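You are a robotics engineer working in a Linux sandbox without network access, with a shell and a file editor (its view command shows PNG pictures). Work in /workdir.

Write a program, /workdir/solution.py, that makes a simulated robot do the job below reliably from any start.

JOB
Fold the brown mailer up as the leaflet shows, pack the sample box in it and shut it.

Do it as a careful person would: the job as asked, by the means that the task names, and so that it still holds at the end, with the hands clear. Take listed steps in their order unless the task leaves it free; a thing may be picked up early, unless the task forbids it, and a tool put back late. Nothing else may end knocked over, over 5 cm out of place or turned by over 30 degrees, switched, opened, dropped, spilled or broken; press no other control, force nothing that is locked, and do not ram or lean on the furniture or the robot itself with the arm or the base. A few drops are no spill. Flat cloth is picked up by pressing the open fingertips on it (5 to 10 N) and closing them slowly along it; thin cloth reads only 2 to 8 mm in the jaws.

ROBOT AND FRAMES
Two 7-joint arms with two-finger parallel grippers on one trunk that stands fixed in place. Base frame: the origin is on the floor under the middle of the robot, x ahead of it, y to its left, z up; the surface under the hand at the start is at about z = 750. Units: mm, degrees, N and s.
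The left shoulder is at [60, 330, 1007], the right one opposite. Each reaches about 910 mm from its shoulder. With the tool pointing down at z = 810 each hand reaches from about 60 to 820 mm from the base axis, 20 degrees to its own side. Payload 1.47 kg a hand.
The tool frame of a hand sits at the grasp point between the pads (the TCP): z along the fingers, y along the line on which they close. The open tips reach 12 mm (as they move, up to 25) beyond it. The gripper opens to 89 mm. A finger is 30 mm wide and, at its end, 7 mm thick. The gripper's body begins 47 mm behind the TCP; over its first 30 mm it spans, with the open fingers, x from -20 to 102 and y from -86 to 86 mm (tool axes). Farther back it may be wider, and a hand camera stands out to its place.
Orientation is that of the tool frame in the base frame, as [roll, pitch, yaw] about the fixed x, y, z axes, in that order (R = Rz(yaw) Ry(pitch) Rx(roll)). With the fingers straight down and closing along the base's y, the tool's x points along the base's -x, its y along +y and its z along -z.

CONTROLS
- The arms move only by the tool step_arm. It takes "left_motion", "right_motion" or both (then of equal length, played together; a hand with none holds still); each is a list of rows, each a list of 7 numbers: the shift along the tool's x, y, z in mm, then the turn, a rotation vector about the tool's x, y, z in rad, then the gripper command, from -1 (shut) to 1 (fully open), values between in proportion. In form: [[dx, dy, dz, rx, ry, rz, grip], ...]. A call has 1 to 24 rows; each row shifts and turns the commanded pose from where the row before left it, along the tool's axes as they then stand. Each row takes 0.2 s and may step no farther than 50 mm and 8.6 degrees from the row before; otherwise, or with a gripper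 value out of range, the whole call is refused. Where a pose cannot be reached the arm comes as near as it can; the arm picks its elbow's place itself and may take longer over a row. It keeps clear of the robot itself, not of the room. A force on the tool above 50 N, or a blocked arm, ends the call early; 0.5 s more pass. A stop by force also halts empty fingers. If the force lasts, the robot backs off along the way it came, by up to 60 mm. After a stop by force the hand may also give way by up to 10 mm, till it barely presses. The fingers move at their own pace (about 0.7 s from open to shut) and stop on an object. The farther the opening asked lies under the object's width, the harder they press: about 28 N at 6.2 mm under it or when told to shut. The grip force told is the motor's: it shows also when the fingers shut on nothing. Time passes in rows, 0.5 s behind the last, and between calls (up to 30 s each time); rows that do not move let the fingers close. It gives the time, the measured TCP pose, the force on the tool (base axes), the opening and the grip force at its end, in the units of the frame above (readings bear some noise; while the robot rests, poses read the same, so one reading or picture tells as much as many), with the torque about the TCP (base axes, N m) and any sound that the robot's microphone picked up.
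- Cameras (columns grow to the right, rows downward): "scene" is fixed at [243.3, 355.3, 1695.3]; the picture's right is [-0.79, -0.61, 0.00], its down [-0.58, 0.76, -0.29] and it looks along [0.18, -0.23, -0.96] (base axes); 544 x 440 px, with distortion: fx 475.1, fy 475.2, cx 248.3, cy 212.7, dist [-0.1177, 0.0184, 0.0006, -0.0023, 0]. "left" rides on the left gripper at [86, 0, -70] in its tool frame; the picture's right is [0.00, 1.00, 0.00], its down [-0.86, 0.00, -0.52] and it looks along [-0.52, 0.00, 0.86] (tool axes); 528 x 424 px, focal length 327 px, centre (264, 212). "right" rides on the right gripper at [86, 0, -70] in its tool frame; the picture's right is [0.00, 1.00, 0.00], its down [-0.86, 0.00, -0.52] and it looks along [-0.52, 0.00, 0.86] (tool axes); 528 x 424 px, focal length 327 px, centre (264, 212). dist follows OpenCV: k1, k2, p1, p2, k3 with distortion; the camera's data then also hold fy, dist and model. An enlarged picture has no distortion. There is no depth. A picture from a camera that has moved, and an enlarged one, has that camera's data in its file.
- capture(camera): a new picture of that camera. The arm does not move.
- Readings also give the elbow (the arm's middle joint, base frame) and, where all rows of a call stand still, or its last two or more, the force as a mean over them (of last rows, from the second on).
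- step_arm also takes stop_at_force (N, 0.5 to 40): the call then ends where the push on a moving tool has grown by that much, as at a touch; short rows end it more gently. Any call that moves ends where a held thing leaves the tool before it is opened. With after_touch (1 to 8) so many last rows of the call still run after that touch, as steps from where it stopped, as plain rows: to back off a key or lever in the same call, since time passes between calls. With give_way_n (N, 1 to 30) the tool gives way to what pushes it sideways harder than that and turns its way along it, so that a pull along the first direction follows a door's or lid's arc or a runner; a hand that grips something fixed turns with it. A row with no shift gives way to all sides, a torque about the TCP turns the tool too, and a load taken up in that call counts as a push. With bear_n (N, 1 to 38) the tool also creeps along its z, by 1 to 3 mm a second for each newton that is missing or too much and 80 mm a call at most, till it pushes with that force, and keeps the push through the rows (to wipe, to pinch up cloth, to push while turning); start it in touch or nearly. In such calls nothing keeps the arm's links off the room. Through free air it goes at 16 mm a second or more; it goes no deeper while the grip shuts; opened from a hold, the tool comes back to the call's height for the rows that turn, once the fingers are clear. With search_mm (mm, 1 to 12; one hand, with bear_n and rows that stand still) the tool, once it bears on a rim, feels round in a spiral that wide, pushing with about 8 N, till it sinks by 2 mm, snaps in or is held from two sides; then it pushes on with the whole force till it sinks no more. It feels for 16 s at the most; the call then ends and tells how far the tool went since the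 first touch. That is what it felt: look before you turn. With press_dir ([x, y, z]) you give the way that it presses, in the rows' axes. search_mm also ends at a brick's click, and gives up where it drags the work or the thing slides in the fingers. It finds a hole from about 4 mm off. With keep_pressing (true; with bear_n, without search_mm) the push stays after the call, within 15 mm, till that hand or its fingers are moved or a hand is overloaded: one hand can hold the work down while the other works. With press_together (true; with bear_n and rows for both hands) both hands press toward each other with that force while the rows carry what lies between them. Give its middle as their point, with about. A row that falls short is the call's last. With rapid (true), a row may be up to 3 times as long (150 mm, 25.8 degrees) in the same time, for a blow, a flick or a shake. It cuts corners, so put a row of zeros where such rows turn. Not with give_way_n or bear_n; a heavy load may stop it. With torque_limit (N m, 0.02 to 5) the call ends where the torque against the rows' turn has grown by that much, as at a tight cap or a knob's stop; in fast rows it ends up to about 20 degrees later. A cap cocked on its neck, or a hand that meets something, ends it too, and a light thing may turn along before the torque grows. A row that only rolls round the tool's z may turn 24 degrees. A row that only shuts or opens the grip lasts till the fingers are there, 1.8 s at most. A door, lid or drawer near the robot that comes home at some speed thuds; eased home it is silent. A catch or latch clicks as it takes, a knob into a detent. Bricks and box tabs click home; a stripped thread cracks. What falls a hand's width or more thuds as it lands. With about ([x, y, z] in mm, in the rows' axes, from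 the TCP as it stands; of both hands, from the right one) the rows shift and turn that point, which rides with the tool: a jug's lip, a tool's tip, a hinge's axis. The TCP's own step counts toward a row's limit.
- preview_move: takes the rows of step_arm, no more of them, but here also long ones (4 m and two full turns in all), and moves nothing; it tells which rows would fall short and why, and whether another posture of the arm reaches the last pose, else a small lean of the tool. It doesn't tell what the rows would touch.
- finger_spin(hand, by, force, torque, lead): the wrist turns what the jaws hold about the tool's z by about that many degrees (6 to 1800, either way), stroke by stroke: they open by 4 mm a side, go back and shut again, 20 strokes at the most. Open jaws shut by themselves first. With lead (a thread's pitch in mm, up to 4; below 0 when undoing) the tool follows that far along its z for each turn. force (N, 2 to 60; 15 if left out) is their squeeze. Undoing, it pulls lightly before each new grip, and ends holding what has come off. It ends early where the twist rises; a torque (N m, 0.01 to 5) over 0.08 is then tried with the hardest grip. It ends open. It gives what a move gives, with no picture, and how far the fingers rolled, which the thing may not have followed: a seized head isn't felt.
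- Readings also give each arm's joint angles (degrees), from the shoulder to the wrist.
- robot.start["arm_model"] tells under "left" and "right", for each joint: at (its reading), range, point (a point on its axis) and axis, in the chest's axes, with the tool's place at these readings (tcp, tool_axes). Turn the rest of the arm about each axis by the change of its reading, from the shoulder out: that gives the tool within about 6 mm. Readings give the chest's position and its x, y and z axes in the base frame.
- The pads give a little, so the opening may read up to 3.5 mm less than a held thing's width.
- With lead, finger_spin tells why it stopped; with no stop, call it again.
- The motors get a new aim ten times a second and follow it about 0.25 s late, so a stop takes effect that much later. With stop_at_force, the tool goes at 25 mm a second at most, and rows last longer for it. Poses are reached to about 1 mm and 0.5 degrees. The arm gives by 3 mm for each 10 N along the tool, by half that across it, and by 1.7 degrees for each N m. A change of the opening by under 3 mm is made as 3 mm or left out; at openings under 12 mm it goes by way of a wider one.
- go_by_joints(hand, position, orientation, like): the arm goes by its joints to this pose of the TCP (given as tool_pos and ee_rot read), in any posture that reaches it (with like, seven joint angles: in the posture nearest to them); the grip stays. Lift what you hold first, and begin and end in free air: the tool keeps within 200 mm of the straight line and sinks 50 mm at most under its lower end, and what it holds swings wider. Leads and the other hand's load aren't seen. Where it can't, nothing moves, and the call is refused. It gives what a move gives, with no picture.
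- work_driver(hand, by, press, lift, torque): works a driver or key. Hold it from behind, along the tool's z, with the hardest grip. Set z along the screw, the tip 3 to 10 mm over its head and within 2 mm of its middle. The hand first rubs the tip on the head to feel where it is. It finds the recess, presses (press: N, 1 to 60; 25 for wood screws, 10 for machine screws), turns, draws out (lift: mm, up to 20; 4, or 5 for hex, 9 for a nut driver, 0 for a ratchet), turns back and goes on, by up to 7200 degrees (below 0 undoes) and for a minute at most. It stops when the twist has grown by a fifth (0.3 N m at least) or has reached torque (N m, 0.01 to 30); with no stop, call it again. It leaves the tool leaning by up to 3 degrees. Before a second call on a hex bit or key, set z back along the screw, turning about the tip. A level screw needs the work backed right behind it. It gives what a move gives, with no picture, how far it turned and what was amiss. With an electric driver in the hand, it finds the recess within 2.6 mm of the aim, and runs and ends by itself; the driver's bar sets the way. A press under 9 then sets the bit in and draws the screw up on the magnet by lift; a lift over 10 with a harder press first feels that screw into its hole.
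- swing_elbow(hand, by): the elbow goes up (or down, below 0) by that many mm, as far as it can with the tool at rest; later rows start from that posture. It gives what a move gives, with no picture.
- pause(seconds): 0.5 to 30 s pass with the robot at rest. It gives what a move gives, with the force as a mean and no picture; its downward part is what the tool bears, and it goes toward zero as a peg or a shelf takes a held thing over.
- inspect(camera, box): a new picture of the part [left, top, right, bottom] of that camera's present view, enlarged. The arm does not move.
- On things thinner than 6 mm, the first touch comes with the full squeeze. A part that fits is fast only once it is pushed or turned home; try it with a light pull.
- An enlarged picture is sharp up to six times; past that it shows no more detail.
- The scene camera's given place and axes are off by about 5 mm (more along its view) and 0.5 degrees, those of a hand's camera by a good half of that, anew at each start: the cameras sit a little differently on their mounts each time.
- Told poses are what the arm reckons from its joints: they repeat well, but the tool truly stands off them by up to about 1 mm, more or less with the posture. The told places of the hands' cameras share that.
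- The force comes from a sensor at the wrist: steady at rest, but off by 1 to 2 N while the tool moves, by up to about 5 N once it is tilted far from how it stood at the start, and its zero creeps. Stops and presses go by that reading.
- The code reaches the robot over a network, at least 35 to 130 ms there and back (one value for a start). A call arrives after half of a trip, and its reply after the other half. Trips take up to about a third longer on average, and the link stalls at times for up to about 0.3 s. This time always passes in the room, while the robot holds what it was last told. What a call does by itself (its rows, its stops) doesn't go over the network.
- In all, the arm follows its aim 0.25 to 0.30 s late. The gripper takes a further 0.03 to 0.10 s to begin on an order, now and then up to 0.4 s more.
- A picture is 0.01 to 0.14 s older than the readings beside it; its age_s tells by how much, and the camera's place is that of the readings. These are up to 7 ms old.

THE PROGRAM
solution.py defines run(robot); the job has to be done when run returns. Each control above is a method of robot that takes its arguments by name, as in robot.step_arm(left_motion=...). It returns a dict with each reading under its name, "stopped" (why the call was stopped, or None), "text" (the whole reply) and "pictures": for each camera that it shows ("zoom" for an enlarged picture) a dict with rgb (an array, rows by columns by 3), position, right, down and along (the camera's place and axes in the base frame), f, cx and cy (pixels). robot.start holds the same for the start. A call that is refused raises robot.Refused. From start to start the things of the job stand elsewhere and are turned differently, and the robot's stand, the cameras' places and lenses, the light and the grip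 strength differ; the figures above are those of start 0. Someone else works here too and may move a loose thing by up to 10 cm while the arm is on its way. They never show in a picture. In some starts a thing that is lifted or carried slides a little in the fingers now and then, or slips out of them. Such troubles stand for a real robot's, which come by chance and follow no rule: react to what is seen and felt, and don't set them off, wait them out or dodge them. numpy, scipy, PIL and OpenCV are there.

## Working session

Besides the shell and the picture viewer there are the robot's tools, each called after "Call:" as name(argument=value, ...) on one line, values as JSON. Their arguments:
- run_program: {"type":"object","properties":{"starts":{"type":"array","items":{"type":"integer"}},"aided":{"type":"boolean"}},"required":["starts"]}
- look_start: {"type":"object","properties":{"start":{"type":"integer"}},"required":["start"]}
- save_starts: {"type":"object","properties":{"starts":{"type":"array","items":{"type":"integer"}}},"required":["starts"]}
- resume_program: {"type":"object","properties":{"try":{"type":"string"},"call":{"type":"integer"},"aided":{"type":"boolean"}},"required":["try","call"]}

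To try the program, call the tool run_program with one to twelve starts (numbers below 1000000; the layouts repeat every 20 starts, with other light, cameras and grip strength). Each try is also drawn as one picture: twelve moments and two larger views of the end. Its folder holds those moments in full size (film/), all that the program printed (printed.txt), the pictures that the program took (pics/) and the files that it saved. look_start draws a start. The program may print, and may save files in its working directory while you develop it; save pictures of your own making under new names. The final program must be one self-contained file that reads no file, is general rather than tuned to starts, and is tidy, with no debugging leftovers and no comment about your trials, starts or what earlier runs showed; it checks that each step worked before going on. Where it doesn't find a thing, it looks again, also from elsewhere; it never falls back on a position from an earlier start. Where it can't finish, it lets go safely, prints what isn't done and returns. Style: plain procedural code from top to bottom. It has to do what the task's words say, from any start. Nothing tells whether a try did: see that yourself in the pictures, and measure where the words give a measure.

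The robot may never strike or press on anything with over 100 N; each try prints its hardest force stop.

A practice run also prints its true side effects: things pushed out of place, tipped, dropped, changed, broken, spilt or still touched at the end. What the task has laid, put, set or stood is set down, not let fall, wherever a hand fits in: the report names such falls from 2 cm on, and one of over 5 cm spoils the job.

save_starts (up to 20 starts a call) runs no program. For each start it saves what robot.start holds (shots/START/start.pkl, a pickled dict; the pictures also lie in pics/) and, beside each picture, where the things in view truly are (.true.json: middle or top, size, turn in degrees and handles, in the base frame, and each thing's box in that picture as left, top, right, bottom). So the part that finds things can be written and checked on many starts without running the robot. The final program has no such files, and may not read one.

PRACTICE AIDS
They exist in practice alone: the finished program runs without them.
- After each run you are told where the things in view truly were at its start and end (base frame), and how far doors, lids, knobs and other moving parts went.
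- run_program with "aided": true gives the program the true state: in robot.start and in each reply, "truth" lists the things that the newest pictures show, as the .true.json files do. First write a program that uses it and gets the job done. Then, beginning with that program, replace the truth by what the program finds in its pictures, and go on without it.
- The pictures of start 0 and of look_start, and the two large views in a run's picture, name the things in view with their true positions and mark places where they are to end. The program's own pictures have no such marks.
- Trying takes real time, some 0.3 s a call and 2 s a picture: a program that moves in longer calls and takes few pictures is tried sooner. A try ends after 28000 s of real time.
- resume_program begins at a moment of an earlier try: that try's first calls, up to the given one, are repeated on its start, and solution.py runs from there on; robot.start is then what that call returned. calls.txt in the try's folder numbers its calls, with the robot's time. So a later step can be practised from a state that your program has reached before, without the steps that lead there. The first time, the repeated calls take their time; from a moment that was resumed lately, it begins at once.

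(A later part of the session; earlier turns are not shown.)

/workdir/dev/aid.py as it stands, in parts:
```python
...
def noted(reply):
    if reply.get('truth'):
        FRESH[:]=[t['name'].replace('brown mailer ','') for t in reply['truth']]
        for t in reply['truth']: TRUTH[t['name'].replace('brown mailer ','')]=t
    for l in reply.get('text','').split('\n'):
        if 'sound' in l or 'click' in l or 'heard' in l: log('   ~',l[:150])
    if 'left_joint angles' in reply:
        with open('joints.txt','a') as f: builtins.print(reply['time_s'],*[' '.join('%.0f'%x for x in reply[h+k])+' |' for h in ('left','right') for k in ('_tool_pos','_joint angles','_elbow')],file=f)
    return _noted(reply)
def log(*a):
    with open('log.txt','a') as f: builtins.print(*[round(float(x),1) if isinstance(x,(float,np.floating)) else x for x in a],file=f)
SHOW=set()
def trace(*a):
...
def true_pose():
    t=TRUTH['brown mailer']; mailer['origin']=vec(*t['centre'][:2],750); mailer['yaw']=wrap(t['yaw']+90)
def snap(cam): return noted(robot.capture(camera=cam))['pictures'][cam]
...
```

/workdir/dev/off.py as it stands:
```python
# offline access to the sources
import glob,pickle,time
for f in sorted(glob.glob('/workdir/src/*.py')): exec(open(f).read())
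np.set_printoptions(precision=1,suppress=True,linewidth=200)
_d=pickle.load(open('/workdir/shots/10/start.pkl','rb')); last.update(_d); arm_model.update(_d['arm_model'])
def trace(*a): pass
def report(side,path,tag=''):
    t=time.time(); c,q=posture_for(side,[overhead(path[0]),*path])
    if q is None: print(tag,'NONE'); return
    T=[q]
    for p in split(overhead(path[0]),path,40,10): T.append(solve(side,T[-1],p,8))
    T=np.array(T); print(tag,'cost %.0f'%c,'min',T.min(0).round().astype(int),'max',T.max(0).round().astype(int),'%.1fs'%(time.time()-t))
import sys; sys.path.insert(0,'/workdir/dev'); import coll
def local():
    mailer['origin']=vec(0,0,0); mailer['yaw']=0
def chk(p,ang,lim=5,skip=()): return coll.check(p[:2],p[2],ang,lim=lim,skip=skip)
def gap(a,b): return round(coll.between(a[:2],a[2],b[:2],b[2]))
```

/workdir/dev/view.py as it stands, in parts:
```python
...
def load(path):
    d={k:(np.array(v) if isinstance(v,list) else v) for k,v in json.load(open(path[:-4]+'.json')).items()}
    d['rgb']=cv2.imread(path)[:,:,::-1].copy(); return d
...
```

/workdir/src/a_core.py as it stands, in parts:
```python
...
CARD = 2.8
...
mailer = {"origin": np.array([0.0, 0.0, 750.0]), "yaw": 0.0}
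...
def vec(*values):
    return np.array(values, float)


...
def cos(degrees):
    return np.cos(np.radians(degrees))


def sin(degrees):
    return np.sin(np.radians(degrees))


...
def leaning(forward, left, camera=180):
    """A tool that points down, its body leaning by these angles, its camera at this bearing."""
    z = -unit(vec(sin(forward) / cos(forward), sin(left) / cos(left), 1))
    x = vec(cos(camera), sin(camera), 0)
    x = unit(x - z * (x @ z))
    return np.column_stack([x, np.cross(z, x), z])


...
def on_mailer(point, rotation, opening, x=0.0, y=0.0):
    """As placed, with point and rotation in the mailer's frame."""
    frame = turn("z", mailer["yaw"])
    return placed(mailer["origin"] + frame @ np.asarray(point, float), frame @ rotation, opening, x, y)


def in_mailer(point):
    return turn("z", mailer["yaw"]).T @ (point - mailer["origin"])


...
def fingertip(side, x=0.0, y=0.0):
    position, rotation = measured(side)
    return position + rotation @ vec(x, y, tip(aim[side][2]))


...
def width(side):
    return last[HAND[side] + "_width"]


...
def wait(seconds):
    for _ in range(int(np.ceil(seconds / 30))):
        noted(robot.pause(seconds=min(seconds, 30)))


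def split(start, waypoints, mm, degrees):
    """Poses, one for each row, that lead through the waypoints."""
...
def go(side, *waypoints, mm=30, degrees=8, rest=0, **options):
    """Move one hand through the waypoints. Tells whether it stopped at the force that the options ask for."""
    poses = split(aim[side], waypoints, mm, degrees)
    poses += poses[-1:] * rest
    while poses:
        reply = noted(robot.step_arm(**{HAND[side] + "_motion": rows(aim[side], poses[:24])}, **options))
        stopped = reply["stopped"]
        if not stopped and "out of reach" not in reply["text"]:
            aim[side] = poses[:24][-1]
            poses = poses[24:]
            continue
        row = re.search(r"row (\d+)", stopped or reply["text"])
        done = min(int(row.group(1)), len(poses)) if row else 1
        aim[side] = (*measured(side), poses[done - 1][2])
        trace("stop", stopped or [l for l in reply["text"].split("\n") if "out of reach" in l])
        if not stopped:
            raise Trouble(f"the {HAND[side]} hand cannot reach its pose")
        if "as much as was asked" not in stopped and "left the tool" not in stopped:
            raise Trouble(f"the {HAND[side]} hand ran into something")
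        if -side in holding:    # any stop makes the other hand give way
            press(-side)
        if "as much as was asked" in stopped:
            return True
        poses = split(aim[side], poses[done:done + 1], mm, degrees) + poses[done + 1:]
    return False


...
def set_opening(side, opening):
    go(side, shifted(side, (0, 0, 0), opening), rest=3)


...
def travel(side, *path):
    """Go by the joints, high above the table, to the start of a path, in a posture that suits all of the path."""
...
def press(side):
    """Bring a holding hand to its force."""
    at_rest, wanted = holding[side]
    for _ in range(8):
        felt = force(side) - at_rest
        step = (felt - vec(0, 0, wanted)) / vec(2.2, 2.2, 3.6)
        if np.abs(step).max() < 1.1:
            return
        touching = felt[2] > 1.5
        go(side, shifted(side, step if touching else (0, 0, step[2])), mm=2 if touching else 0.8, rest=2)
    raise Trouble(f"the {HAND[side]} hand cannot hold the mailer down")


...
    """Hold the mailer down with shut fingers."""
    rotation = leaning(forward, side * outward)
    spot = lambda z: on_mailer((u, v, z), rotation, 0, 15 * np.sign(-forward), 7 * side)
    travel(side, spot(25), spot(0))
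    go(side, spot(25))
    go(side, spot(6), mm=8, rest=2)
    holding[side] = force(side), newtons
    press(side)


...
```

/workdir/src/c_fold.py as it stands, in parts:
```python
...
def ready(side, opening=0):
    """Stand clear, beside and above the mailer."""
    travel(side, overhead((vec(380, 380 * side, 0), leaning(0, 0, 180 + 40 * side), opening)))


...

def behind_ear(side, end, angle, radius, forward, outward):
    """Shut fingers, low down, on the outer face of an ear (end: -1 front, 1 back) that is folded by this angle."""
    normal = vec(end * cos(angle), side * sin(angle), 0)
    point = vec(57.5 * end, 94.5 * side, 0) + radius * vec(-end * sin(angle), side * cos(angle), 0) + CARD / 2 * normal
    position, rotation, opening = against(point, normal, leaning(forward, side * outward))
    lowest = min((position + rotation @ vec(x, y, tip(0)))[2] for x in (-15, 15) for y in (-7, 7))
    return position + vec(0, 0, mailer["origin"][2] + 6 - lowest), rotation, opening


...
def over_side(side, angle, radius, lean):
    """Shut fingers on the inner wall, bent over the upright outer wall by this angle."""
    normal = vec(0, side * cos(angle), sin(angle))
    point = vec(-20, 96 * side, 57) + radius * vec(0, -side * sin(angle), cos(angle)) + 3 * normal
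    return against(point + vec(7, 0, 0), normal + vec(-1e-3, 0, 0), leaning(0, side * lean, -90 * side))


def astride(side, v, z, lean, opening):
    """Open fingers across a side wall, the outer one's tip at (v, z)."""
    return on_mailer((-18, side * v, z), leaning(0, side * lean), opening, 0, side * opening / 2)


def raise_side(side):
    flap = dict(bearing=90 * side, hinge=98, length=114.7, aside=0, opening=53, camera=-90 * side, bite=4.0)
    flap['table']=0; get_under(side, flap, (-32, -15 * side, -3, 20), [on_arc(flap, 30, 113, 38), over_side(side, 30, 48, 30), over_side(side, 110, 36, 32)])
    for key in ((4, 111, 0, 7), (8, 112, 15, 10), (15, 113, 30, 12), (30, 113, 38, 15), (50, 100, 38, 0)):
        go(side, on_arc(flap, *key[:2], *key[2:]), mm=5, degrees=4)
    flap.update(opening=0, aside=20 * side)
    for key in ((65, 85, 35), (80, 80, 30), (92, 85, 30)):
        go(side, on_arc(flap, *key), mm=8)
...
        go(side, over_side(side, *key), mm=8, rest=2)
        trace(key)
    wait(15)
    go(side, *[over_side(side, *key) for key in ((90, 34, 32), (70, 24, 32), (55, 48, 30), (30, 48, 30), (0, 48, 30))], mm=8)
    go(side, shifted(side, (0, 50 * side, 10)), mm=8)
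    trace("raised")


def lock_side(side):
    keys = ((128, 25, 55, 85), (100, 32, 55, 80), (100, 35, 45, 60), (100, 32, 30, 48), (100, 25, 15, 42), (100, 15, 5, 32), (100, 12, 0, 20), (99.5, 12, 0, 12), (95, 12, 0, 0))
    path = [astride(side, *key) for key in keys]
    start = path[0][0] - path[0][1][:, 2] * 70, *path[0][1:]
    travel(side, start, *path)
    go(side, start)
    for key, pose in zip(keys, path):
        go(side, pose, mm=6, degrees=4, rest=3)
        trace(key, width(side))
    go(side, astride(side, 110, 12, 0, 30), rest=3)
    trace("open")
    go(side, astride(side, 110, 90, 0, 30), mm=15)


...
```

```bash
cd /workdir; dev/l; tail -1 $(ls -d runs/* | tail -1)/calls.txt
```

```text
runs/037_start10
push 0.4 -0.1 [-0.7 10.4  3.8] d0,0,-0,0|F=91 B=92 lFE=96 lBE=96|L-1.5,10.2,3.5 R0.2,-0.7,23.4
under [0.4 8.  0.2] d0,0,-0,0|F=91 B=92 lO=1 lW=2 lI=2 lFE=96 lBE=96|L-0.4,7.7,-0.1 R0.1,-0.9,23.6
  ! stopped in row 3 (left hand): the held thing left the tool; the commanded pose is now the measured one
  ! stopped in row 5 (left hand): the held thing left the tool; the commanded pose is now the measured one
(5, 46, 30) d0,0,-0,0|F=91 B=81 lO=90 lW=3 lI=3 lFE=96 lBE=96|R-0.4,-1.8,22.5
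(30, 48, 30) d0,0,-0,0|F=91 B=81 lO=91 lW=16 lI=13 lFE=98 lBE=96|L-0.7,0.8,0.1 R-0.1,-1.1,3.5
(55, 48, 30) d0,0,-0,0|F=91 B=81 lO=91 lW=40 lI=13 lFE=98 lBE=96|L0.5,0.4,1.0 R-0.1,-1.1,3.5
(70, 24, 32) d0,0,-0,0|F=91 B=81 lO=91 lW=52 lI=11 lFE=103 lBE=96|L-1.2,1.7,2.3 R0.0,-1.1,3.5
(90, 34, 32) d0,0,-0,0|F=91 B=81 lO=91 lW=72 lI=12 lFE=104 lBE=97|L0.5,0.1,2.3 R-0.0,-1.0,3.5
(110, 36, 32) d0,0,-0,0|F=91 B=82 lO=91 lW=78 lI=28 lFE=102 lBE=97|L0.2,-0.7,3.1 R0.0,-0.9,3.4
raised d0,0,-0,0|F=91 B=83 lO=52 lW=47 lI=12 lFE=97 lBE=96|L-0.2,-1.2,-0.1 R0.2,-0.5,3.3
rest d0,0,-0,0|F=91 B=83 lO=52 lW=47 lI=12 lFE=97 lBE=96|L-0.2,-1.2,-0.1 R0.2,-0.5,3.3
(128, 25, 55, 85) 85.3 d0,0,-0,0|F=91 B=83 lO=52 lW=47 lI=12 lFE=97 lBE=96|L0.2,-1.7,0.1 R-0.1,-0.3,3.3
(100, 32, 55, 80) 79.9 d0,0,1,0|F=91 B=83 lO=86 lW=47 lI=12 lFE=97 lBE=96|L0.3,0.0,-0.9 R0.0,-0.4,3.3
(100, 35, 45, 60) 60.5 d-0,-1,-0,0|F=91 B=83 lO=86 lW=55 lI=13 lFE=97 lBE=96|L0.1,-1.1,0.5 R0.1,-0.8,3.4
(100, 32, 30, 48) 47.5 d-0,-1,-0,0|F=91 B=83 lO=90 lW=74 lI=18 lFE=97 lBE=96|L-0.7,-1.4,1.2 R0.1,-0.6,3.3
(100, 25, 15, 42) 42.1 d-0,-1,-0,0|F=91 B=84 lO=90 lW=86 lI=35 lFE=97 lBE=95|L0.3,-1.2,1.7 R0.1,-0.6,3.3
(100, 15, 5, 32) 32.7 d-0,-1,-0,0|F=91 B=85 lO=89 lW=93 lI=55 lFE=93 lBE=90|L-0.8,-1.7,1.5 R0.2,-0.5,3.3
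(100, 12, 0, 20) 22.7 d-0,-1,-0,0|F=91 B=85 lO=89 lW=94 lI=68 lFE=90 lBE=90|L-2.5,-3.0,5.7 R0.3,-0.4,3.2
(99.5, 12, 0, 12) 14.3 d1,-0,-0,0|F=91 B=85 lO=89 lW=72 lI=101 lFE=90 lBE=89|L-2.0,-3.7,5.9 R0.5,0.0,3.1
(95, 12, 0, 0) 9.2 d1,-0,-0,0|F=91 B=85 lO=90 lW=70 lI=110 lFE=90 lBE=90|L-2.5,0.6,8.3 R0.5,-0.2,3.2
open d1,-0,-0,0|F=91 B=85 lO=90 lW=75 lI=104 lFE=90 lBE=90|L-0.6,-0.6,-0.3 R0.3,-0.2,3.3
end d1,-0,-0,0|B=85 lO=90 lW=76 lI=103 lBE=90|L-0.9,-0.6,-0.1
281 615.1 s capture
```

```bash
cd /workdir; sed -n 14,36p runs/037*/joints.txt; python - <<'E'
import pickle
d=pickle.load(open('/workdir/shots/10/start.pkl','rb')); print(list(d)); print(d['text'][-600:])
E
```

```text
519.5 384 279 774 | 24 -2 -15 158 -7 24 -66 | 102 326 1302 | 394 26 776 | 154 -43 -117 133 -58 23 -107 | 277 -383 1204 |
521.7 385 270 773 | 25 -2 -14 157 -7 24 -64 | 105 323 1301 | 394 26 776 | 154 -43 -117 133 -58 23 -107 | 277 -383 1204 |
524.5 387 269 773 | 25 -1 -14 156 -5 25 -68 | 107 322 1301 | 394 26 776 | 154 -43 -117 133 -58 23 -107 | 277 -383 1204 |
525.4 387 270 773 | 24 -1 -14 157 -1 24 -73 | 106 323 1301 | 394 26 776 | 154 -43 -117 133 -58 23 -107 | 277 -383 1204 |
526.8 387 272 775 | 24 -2 -18 158 34 25 -109 | 103 329 1302 | 394 26 776 | 154 -43 -117 133 -58 23 -107 | 277 -383 1204 |
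528.2 386 270 781 | 21 -0 -23 155 56 37 -135 | 112 332 1300 | 394 26 776 | 154 -43 -117 133 -58 23 -107 | 277 -383 1204 |
530.2 388 256 803 | 19 -2 -24 155 59 45 -139 | 101 339 1302 | 394 26 776 | 154 -43 -117 133 -58 23 -107 | 277 -383 1204 |
532.7 390 232 835 | 20 -9 -22 156 54 44 -130 | 68 348 1304 | 394 26 776 | 154 -43 -117 133 -58 23 -107 | 277 -383 1204 |
534.3 373 203 839 | 23 -14 -16 159 54 39 -121 | 45 352 1303 | 394 26 776 | 154 -43 -117 133 -58 23 -107 | 277 -383 1204 |
535.5 375 186 842 | 24 -14 -11 159 49 35 -111 | 43 348 1304 | 394 26 776 | 154 -43 -117 133 -58 23 -107 | 277 -384 1204 |
537.1 377 163 850 | 26 -14 -8 158 49 34 -107 | 42 347 1304 | 394 25 778 | 154 -43 -117 133 -57 23 -107 | 277 -385 1203 |
538.9 377 163 850 | 26 -14 -8 158 49 34 -107 | 42 347 1304 | 394 25 776 | 154 -44 -117 133 -58 23 -107 | 277 -385 1203 |
540.3 377 163 850 | 26 -14 -8 158 49 34 -107 | 42 347 1304 | 394 25 776 | 154 -44 -117 133 -58 22 -107 | 277 -386 1202 |
541.8 377 163 850 | 26 -14 -8 158 49 34 -107 | 42 347 1304 | 394 25 776 | 154 -44 -117 133 -58 22 -107 | 278 -386 1202 |
543.7 378 161 866 | 24 -17 -7 157 46 36 -103 | 29 351 1302 | 394 25 777 | 153 -44 -117 133 -58 22 -107 | 278 -388 1202 |
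545.3 380 141 864 | 27 -15 -6 156 48 34 -102 | 39 346 1304 | 394 25 777 | 153 -44 -117 133 -58 22 -107 | 277 -387 1202 |
546.9 382 125 851 | 29 -11 -5 155 53 31 -105 | 58 336 1305 | 394 25 777 | 153 -44 -117 133 -58 22 -107 | 277 -387 1202 |
548.3 383 117 847 | 30 -9 -5 154 58 31 -109 | 65 332 1305 | 394 25 777 | 153 -44 -117 133 -58 22 -107 | 277 -387 1202 |
549.7 384 103 839 | 32 -7 -4 153 62 30 -111 | 77 324 1304 | 394 25 777 | 153 -44 -117 133 -58 22 -107 | 277 -387 1202 |
551.1 384 102 827 | 32 -4 -4 152 66 28 -114 | 88 317 1303 | 394 25 777 | 153 -44 -117 133 -58 22 -107 | 277 -387 1202 |
566.7 384 102 826 | 32 -4 -4 152 66 28 -114 | 88 316 1303 | 394 25 777 | 153 -44 -117 133 -58 22 -107 | 277 -387 1202 |
569.9 377 166 868 | 24 -18 -8 157 45 37 -104 | 26 353 1302 | 394 25 777 | 153 -44 -117 133 -58 22 -107 | 277 -387 1202 |
571.9 377 215 879 | 18 -22 -12 158 38 43 -106 | 5 360 1298 | 394 25 777 | 153 -44 -117 133 -58 22 -107 | 277 -387 1202 |
['stopped', 'text', 'time_s', 'left_tool_pos', 'left_ee_rot', 'left_wrist_force', 'left_ft_torque', 'left_width', 'left_gripper_force', 'left_joint angles', 'left_elbow', 'right_tool_pos', 'right_ee_rot', 'right_wrist_force', 'right_ft_torque', 'right_width', 'right_gripper_force', 'right_joint angles', 'right_elbow', 'chest position', 'chest axes', 'pictures', 'arm_model']
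wrist_force: [0.0, 0.0, 0.0]
left_ft_torque: [0.0, 0.0, 0.0]
left_width: 88.8
left_gripper_force: 0.0
left_joint angles: [39.1, -13.4, -13.9, 125.4, -3.5, 67.6, -153.1]
left_elbow: [53.9, 351.0, 1304.1]
right_tool_pos: [393.5, -242.1, 1056.1]
right_ee_rot: [180.0, 0.0, -179.8]
right_wrist_force: [0.0, 0.0, 0.0]
right_ft_torque: [0.0, 0.0, 0.0]
right_width: 88.8
right_gripper_force: 0.0
right_joint angles: [75.1, -40.4, -43.3, 125.8, -26.5, 86.4, -138.9]
right_elbow: [54.0, -494.7, 1255.0]
chest position: [-0.1, 0.1, 1007.0]
chest axes: [[1.0, 0.0004, 0.0], [-0.0004, 1.0, 0.0], [0.0, 0.0, 1.0]]
```

```bash
cd /workdir; python - <<'E'
s=open('dev/aid.py').read()
s=s.replace("if 'sound' in l or 'click' in l or 'heard' in l: log('   ~',l[:150])","if l and not l.startswith(('time_s','left_','right_','chest','left joints allow','right joints allow','stopped','stops so far','picture','truth','scene','left','right','zoom')): log('   ~',l[:150])")
open('dev/aid.py','w').write(s)
s=open('src/a_core.py').read()
s=s.replace('''        if -side in holding:    # any stop makes the other hand give way
            press(-side)''','''        if -side in holding:    # any stop makes the other hand give way
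            wait(1)
            press(-side)''')
open('src/a_core.py','w').write(s)
E
dev/mk <<'E'
snap('scene'); true_pose(); log(list(last))
SHOW.update('F B lFE lBE lO lW lI'.split())
top=lambda z,u=-18: on_mailer((u,94.7,z),leaning(0,0),0)
travel(1,top(60)); go(1,top(80)); go(1,top(60),mm=5,rest=2); snap('scene'); snap('left')
for z in (57,55,53,51,49,47,60):
    go(1,top(z),mm=1,rest=2); trace(z,in_mailer(fingertip(1))[2])
ready(1); snap('scene'); trace('end')
E
```

```text
(no output)
```

Call:
resume_program(try="runs/037_start10", call=281, aided=true)

```text
start 10: the program ran to its end; ended at 638 s after 16 calls; force stops 0; side effects: none; picture: runs/038_start10/film.png
truly, at the start (base frame, mm): brown mailer middle [356.0, 41.0, 751.0], turned -87.0 degrees; sample box middle [395.0, -272.0, 763.0], turned -69.0 degrees; brown mailer inside top [360.0, 41.0, 753.0], turned -87.0 degrees; brown mailer left back ear middle [431.0, 165.0, 751.0], turned to 0.0 degrees (shut 90.0, open 0.0); brown mailer left lid wing middle [515.0, 156.0, 751.0], turned to 0.0 degrees (shut 90.0, open 0.0); brown mailer left outer wall middle [349.0, 166.0, 751.0], turned to -0.0 degrees (shut 90.0, open 0.0); brown mailer left wall top middle [347.0, 196.0, 751.0], turned to 0.0 degrees (shut 90.0, open 0.0); brown mailer left inner wall middle [346.0, 225.0, 751.0], turned to 0.0 degrees (shut 90.0, open 0.0); brown mailer back wall middle [439.0, 45.0, 751.0], turned to -0.0 degrees (shut 90.0, open 0.0); brown mailer lid middle [520.0, 50.0, 751.0], turned to -0.0 degrees (shut 90.0, open 0.0); brown mailer left front ear middle [267.0, 156.0, 751.0], turned to -0.0 degrees (shut 90.0, open 0.0); brown mailer tuck flap middle [597.0, 54.0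, 751.0], turned to -0.0 degrees (shut 90.0, open 0.0); brown mailer front wall middle [273.0, 36.0, 751.0], turned to 0.0 degrees (shut 90.0, open 0.0); brown mailer right inner wall middle [366.0, -143.0, 751.0], turned to 0.0 degrees (shut 90.0, open 0.0); brown mailer right wall top middle [364.0, -114.0, 751.0], turned to 0.0 degrees (shut 90.0, open 0.0); brown mailer right back ear middle [444.0, -74.0, 751.0], turned to 0.0 degrees (shut 90.0, open 0.0)
truly, at the end (base frame, mm): brown mailer middle [411.0, 44.0, 751.0], turned -84.0 degrees; sample box middle [395.0, -272.0, 763.0], turned -69.0 degrees; brown mailer inside top [415.0, 44.0, 753.0], turned -84.0 degrees; brown mailer left lid wing middle [459.0, 155.0, 861.0], turned to 6.8 degrees (shut 90.0, open 0.0); brown mailer left wall top middle [402.0, 138.0, 805.0], turned to 90.4 degrees (shut 90.0, open 0.0); brown mailer left outer wall middle [401.0, 142.0, 778.0], turned to 89.5 degrees (shut 90.0, open 0.0); brown mailer left inner wall middle [402.0, 135.0, 778.0], turned to 88.8 degrees (shut 90.0, open 0.0); brown mailer left front ear middle [370.0, 135.0, 776.0], turned to 89.5 degrees (shut 90.0, open 0.0); brown mailer tuck flap middle [474.0, 50.0, 937.0], turned to 1.0 degrees (shut 90.0, open 0.0); brown mailer right inner wall middle [429.0, -140.0, 752.0], turned to 0.5 degrees (shut 90.0, open 0.0); brown mailer right lid wing middle [482.0, -56.0, 861.0], turned to 0.1 degrees (shut 90.0, open 0.0); brown mailer lid middle [471.0, 50.0, 859.0], turned to -0.8 degrees (shut 90.0, open 0.0); brown mailer right wall top middle [426.0, -111.0, 752.0], turned to -0.5 degrees (shut 90.0, open 0.0); brown mailer right outer wall middle [423.0, -81.0, 752.0], turned to 0.3 degrees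 (shut 90.0, open 0.0); brown mailer right front ear middle [389.0, -52.0, 776.0], turned to 95.3 degrees (shut 90.0, open 0.0); brown mailer back wall middle [468.0, 49.0, 778.0], turned to 88.2 degrees (shut 90.0, open 0.0)
truly, parts that move: brown mailer left back ear turns from 90 (shut) to 0 (open) degrees: 0 at the start, 0 to 97.3 on the way, 89.6 at the end; brown mailer left lid wing turns from 90 (shut) to 0 (open) degrees: 0 at the start, 0 to 6.8 on the way, 6.8 at the end; brown mailer left outer wall turns from 90 (shut) to 0 (open) degrees: -0 at the start, -0 to 91 on the way, 89.5 at the end; brown mailer left wall top turns from 90 (shut) to 0 (open) degrees: 0 at the start, -9.2 to 93.5 on the way, 90.4 at the end; brown mailer left inner wall turns from 90 (shut) to 0 (open) degrees: 0 at the start, -12.4 to 110.5 on the way, 88.8 at the end; brown mailer back wall turns from 90 (shut) to 0 (open) degrees: -0 at the start, -0 to 92.4 on the way, 88.2 at the end; brown mailer lid turns from 90 (shut) to 0 (open) degrees: -0 at the start, -0.9 to 1.4 on the way, -0.8 at the end; brown mailer left front ear turns from 90 (shut) to 0 (open) degrees: -0 at the start, -0 to 103.5 on the way, 89.5 at the end
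```

```bash
cd /workdir; dev/l 400; tail -1 $(ls -d runs/* | tail -1)/calls.txt
```

```text
runs/038_start10
   ~ taken
   ~ taken
['stopped', 'text', 'time_s', 'left_tool_pos', 'left_ee_rot', 'left_wrist_force', 'left_ft_torque', 'left_width', 'left_gripper_force', 'left_joint angles', 'left_elbow', 'right_tool_pos', 'right_ee_rot', 'right_wrist_force', 'right_ft_torque', 'right_width', 'right_gripper_force', 'right_joint angles', 'right_elbow', 'chest position', 'chest axes', 'taken', 'truth', 'pictures', 'arm_model']
   ~ taken
   ~ taken
57 57.6 d0,0,-0,0|F=91 B=85 lO=90 lW=78 lI=101 lFE=90|L-0.4,-0.8,0.9
   ~ heard: click, click
55 56.8 d0,0,-0,0|F=91 B=88 lO=90 lW=80 lI=99 lFE=90|L-2.4,-0.3,4.3
53 56.6 d0,0,-0,0|F=91 B=88 lO=90 lW=80 lI=99 lFE=90|L-4.0,1.0,8.4
51 56.2 d0,0,-0,0|F=91 B=88 lO=90 lW=84 lI=96 lFE=90|L-6.9,1.3,14.2
49 56.0 d0,0,-0,0|F=91 B=88 lO=90 lW=88 lI=92 lFE=90|L-8.3,2.3,19.2
47 55.7 d0,0,-0,0|F=91 B=88 lO=90 lW=91 lI=89 lFE=90|L-10.2,3.7,23.5
60 60.3 d0,0,-0,0|F=91 B=88 lO=90 lW=90 lI=89 lFE=90|L-0.8,-0.7,-0.4
   ~ taken
end d0,0,-0,0|B=88 lO=90 lW=90 lI=89 lFE=90|L-0.9,-0.7,-0.2
297 638.0 s capture
```

```bash
cd /workdir
python - <<'E'
s=open('/workdir/dev/aid.py').read()
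s=s.replace("'picture','truth'","'taken','picture','truth'")
open('/workdir/dev/aid.py','w').write(s)
s=open('/workdir/src/a_core.py').read()
s=s.replace("def hold(side, u, v, forward, outward, newtons=26):","def hold(side, u, v, forward, outward, newtons=26, height=CARD):")
s=s.replace("on_mailer((u, v, z), rotation, 0, 15 *","on_mailer((u, v, height + z), rotation, 0, 15 *").replace("go(side, spot(6), mm=8, rest=2)","go(side, spot(3), mm=8, rest=2)").replace("for _ in range(8):\n        felt","for _ in range(12):\n        felt")
s=s.replace("if np.abs(step).max() < 1.1:","if np.abs(step).max() < 1.1 and felt[2] > 0.75 * wanted:")
open('/workdir/src/a_core.py','w').write(s)
s=open('/workdir/src/c_fold.py').read()
s=s.replace('''def behind_ear(side, end, angle, radius, forward, outward):''','''def behind_ear(side, end, angle, radius, forward, outward, hinge=(57.5, 94.5, 6)):''')
s=s.replace("vec(57.5 * end, 94.5 * side, 0)","vec(hinge[0] * end, hinge[1] * side, 0)").replace('mailer["origin"][2] + 6 - lowest','mailer["origin"][2] + hinge[2] - lowest')
s=s.replace('''    for key in ((5, 46, 30), (30, 48, 30), (55, 48, 30), (70, 24, 32), (90, 34, 32), (110, 36, 32)):
        go(side, over_side(side, *key), mm=8, rest=2)
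        trace(key)
''','''    go(side, *[over_side(side, *key) for key in ((5, 46, 30), (30, 48, 30), (55, 48, 30), (70, 24, 32), (90, 34, 32), (110, 36, 32))], mm=8, rest=2)
    trace("prefold")
''')
s=s.replace('''    for key, pose in zip(keys, path):
        go(side, pose, mm=6, degrees=4, rest=3)
        trace(key, width(side))
''','''    go(side, path[0], mm=15)
    go(side, *path[1:], mm=5, degrees=4, rest=4)
    trace("pinched", width(side))
''')
s=s.replace('''    go(side, astride(side, 110, 90, 0, 30), mm=15)
''','''    top = lambda z: on_mailer((-18, 94.7 * side, z), leaning(0, 0), 0)
    go(side, astride(side, 110, 70, 0, 30), mm=15)
    go(side, top(70), rest=3)
    go(side, top(59), mm=4)
    go(side, top(48), mm=1, rest=2)
    trace("top")
    go(side, top(70), mm=4)
''')
open('/workdir/src/c_fold.py','w').write(s)
open('/workdir/src/d_lid.py','w').write('''

# ---------------------------------------------------------------- the lid

LID_HINGE = vec(58.0, 0, 54.9)


def hold_by_wall(side):
    hold(side, -15, 96.5 * side, 0, 70, 14, 56.3)


def fold_wing(side):
    keys = ((-30, 36, 5, 42), (0, 34, 0, 42), (50, 36, -12, 35), (75, 38, -20, 25), (90, 38, -24, 18), (125, 38, -22, 8), (160, 39, -22, 0), (182, 39, -22, 0))
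    path = [behind_ear(side, 1, *key, hinge=(59, 87, 92)) for key in keys]
    back_off = lambda pose: (pose[0] - pose[1][:, 2] * 90, pose[1], 0)
    travel(side, back_off(path[0]), *path)
    go(side, back_off(path[0]))
    go(side, path[0], mm=20)
    for key, pose in zip(keys[1:], path[1:]):
        go(side, pose, mm=8, rest=2)
        trace(key[0])
    wait(10)
    go(side, *path[-2:2:-1], mm=8)
    go(side, back_off(path[3]), mm=20)
    trace("wing")


def forward(angle):
    """The direction that leans from upright toward the mailer's front by this angle."""
    return vec(-sin(angle), 0, cos(angle))


def crosswise(lean):
    """A tool that leans toward the mailer's front and closes along its depth."""
    z, x = -forward(lean), vec(0, 1, 0)
    return np.column_stack([x, np.cross(z, x), z])


def on_tuck_flap(lid, flap, opening, radius=18):
    point = LID_HINGE + 109.5 * forward(lid) + radius * forward(lid + flap)
    return on_mailer(point, crosswise(lid + flap), opening)


def fold_tuck_flap():
    """Fold the tuck flap over and bend the lid back, out of the sample box's way."""
    arc = [on_tuck_flap(-2 - 68 * part, 110 * part, 0) for part in np.linspace(0, 1, 8)]
    travel(-1, on_tuck_flap(-2, 0, 60), *arc)
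    go(-1, on_tuck_flap(-2, 0, 60, 60))
    go(-1, on_tuck_flap(-2, 0, 60), mm=15)
    set_opening(-1, 0)
    trace("pinched", width(-1))
    for pose in arc:
        go(-1, pose, mm=6, rest=2)
        trace("arc")
    wait(10)
    go(-1, on_tuck_flap(-55, 88, 0), on_tuck_flap(-40, 65, 0), mm=6)
    set_opening(-1, 40)
    go(-1, on_tuck_flap(-40, 65, 40, 90), mm=15)
    trace("tuck")
''')
E
cat > /tmp/t.py <<'E'
exec(open('/workdir/dev/off.py').read()); local()
S={'F':91,'B':88,**{a+b:90 for a in 'lr' for b in ('FE','BE','O','W','I')}}
h=on_mailer((-15,-96.5,56.3),leaning(0,-70),0,0,-7); print('holder',chk(h,{**S,'rG':95},12),'|',[chk(h,{**S,'rG':90,'T':60,'Lid':a},8,('rO','rW','rI','rFE')) for a in (30,50,70,90)])
for k in ((-30, 36, 5, 42), (0, 34, 0, 42), (50, 36, -12, 35), (75, 38, -20, 25), (90, 38, -24, 18), (125, 38, -22, 8), (160, 39, -22, 0), (182, 39, -22, 0)):
    p=behind_ear(1,1,*k,hinge=(59,87,92)); print(k,chk(p,{**S,'lG':min(max(k[0],0),170)},8),gap(p,h))
for t in (0,.5,1): print(chk(on_tuck_flap(-2-68*t,110*t,0),{**S,'lG':95,'rG':95,'Lid':-68*t,'T':110*t},10))
for x in (365,480):
    mailer['origin']=vec(x,0,750)
    report(1,[on_mailer((-15,96.5,56.3),leaning(0,70),0,0,7)],'hold')
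    report(-1,[on_tuck_flap(-2-68*t,110*t,0) for t in (0,.5,1)],'tuck')
E
python /tmp/t.py
```

```text
holder pad-/rW:-0 pad-/rO:1 pad-/rI:4 pad-/rFE:6 pad+/rW:7 back-/rO:7 back-/rW:8 pad+/rI:8 pad+/rO:8 | ['pad+/rG:5', 'pad+/rG:3 pad-/rG:6', 'pad+/rG:3 pad-/rG:6 pad+/Lid:8', 'pad-/Lid:7 pad+/Lid:7 pad-/rG:7 pad+/rG:8']
(-30, 36, 5, 42)  216
(0, 34, 0, 42) pad-/lG:-1 pad+/lG:-1 back-/lG:6 223
(50, 36, -12, 35) pad-/lG:-1 back-/lG:3 pad+/lG:4 208
(75, 38, -20, 25) back-/lG:-0 pad-/lG:-0 link-/lG:6 pad+/lG:6 193
(90, 38, -24, 18) back-/lG:-1 pad-/lG:0 link-/lG:2 pad+/lG:7 183
(125, 38, -22, 8) pad-/lG:1 pad+/lG:6 back-/lG:7 152
(160, 39, -22, 0) pad-/lG:1 pad+/lG:3 129
(182, 39, -22, 0) pad+/lG:-1 pad+/Lid:-0 pad-/Lid:-0 pad-/lG:2 back+/lG:3 117
pad+/T:-1 pad-/T:-1 back+/T:5 back-/T:6
pad+/T:-1 pad-/T:-1 back+/T:5 back-/T:6
pad+/T:-1 pad-/T:-1 back+/T:5 back-/T:6
hold cost 24 min [  79  -99 -120  157  -61   32 -156] max [  84  -96  -76  162  -40   43 -132] 0.0s
tuck cost 24 min [107  14 -80 100  13   7 -63] max [119  36 -71 135  20  79 -50] 0.0s
hold cost 27 min [  98 -101 -109  136  -49   35 -159] max [ 100  -92  -78  140  -36   43 -140] 0.0s
tuck cost 18 min [ 68  31 -56  73  21   9 -72] max [ 86  41 -49 115  26  88 -64] 0.0s
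```

```bash
cd /workdir; ls; wc -l src/*.py dev/*.py; cat dev/mk
```

```text
__pycache__
dev
pics
runs
shots
solution.py
src
start0
tab.py
  287 src/a_core.py
  211 src/c_fold.py
   59 src/d_lid.py
   39 dev/aid.py
   80 dev/coll.py
   20 dev/kin.py
  115 dev/lib.py
   17 dev/off.py
   12 dev/t1.py
   20 dev/view.py
  860 total
#!/bin/bash
# usage: dev/mk < body-of-run   (builds a dev solution.py)
cd /workdir; { cat src/a_core.py src/b_*.py src/c_*.py src/d_*.py 2>/dev/null; cat dev/aid.py; echo "def run(r):"; echo "    begin(r)"; echo "    try:"; sed 's/^/        /'; echo "    except Trouble as e: log('TROUBLE',e); trace('end')"; } > solution.py; python -m py_compile solution.py
```

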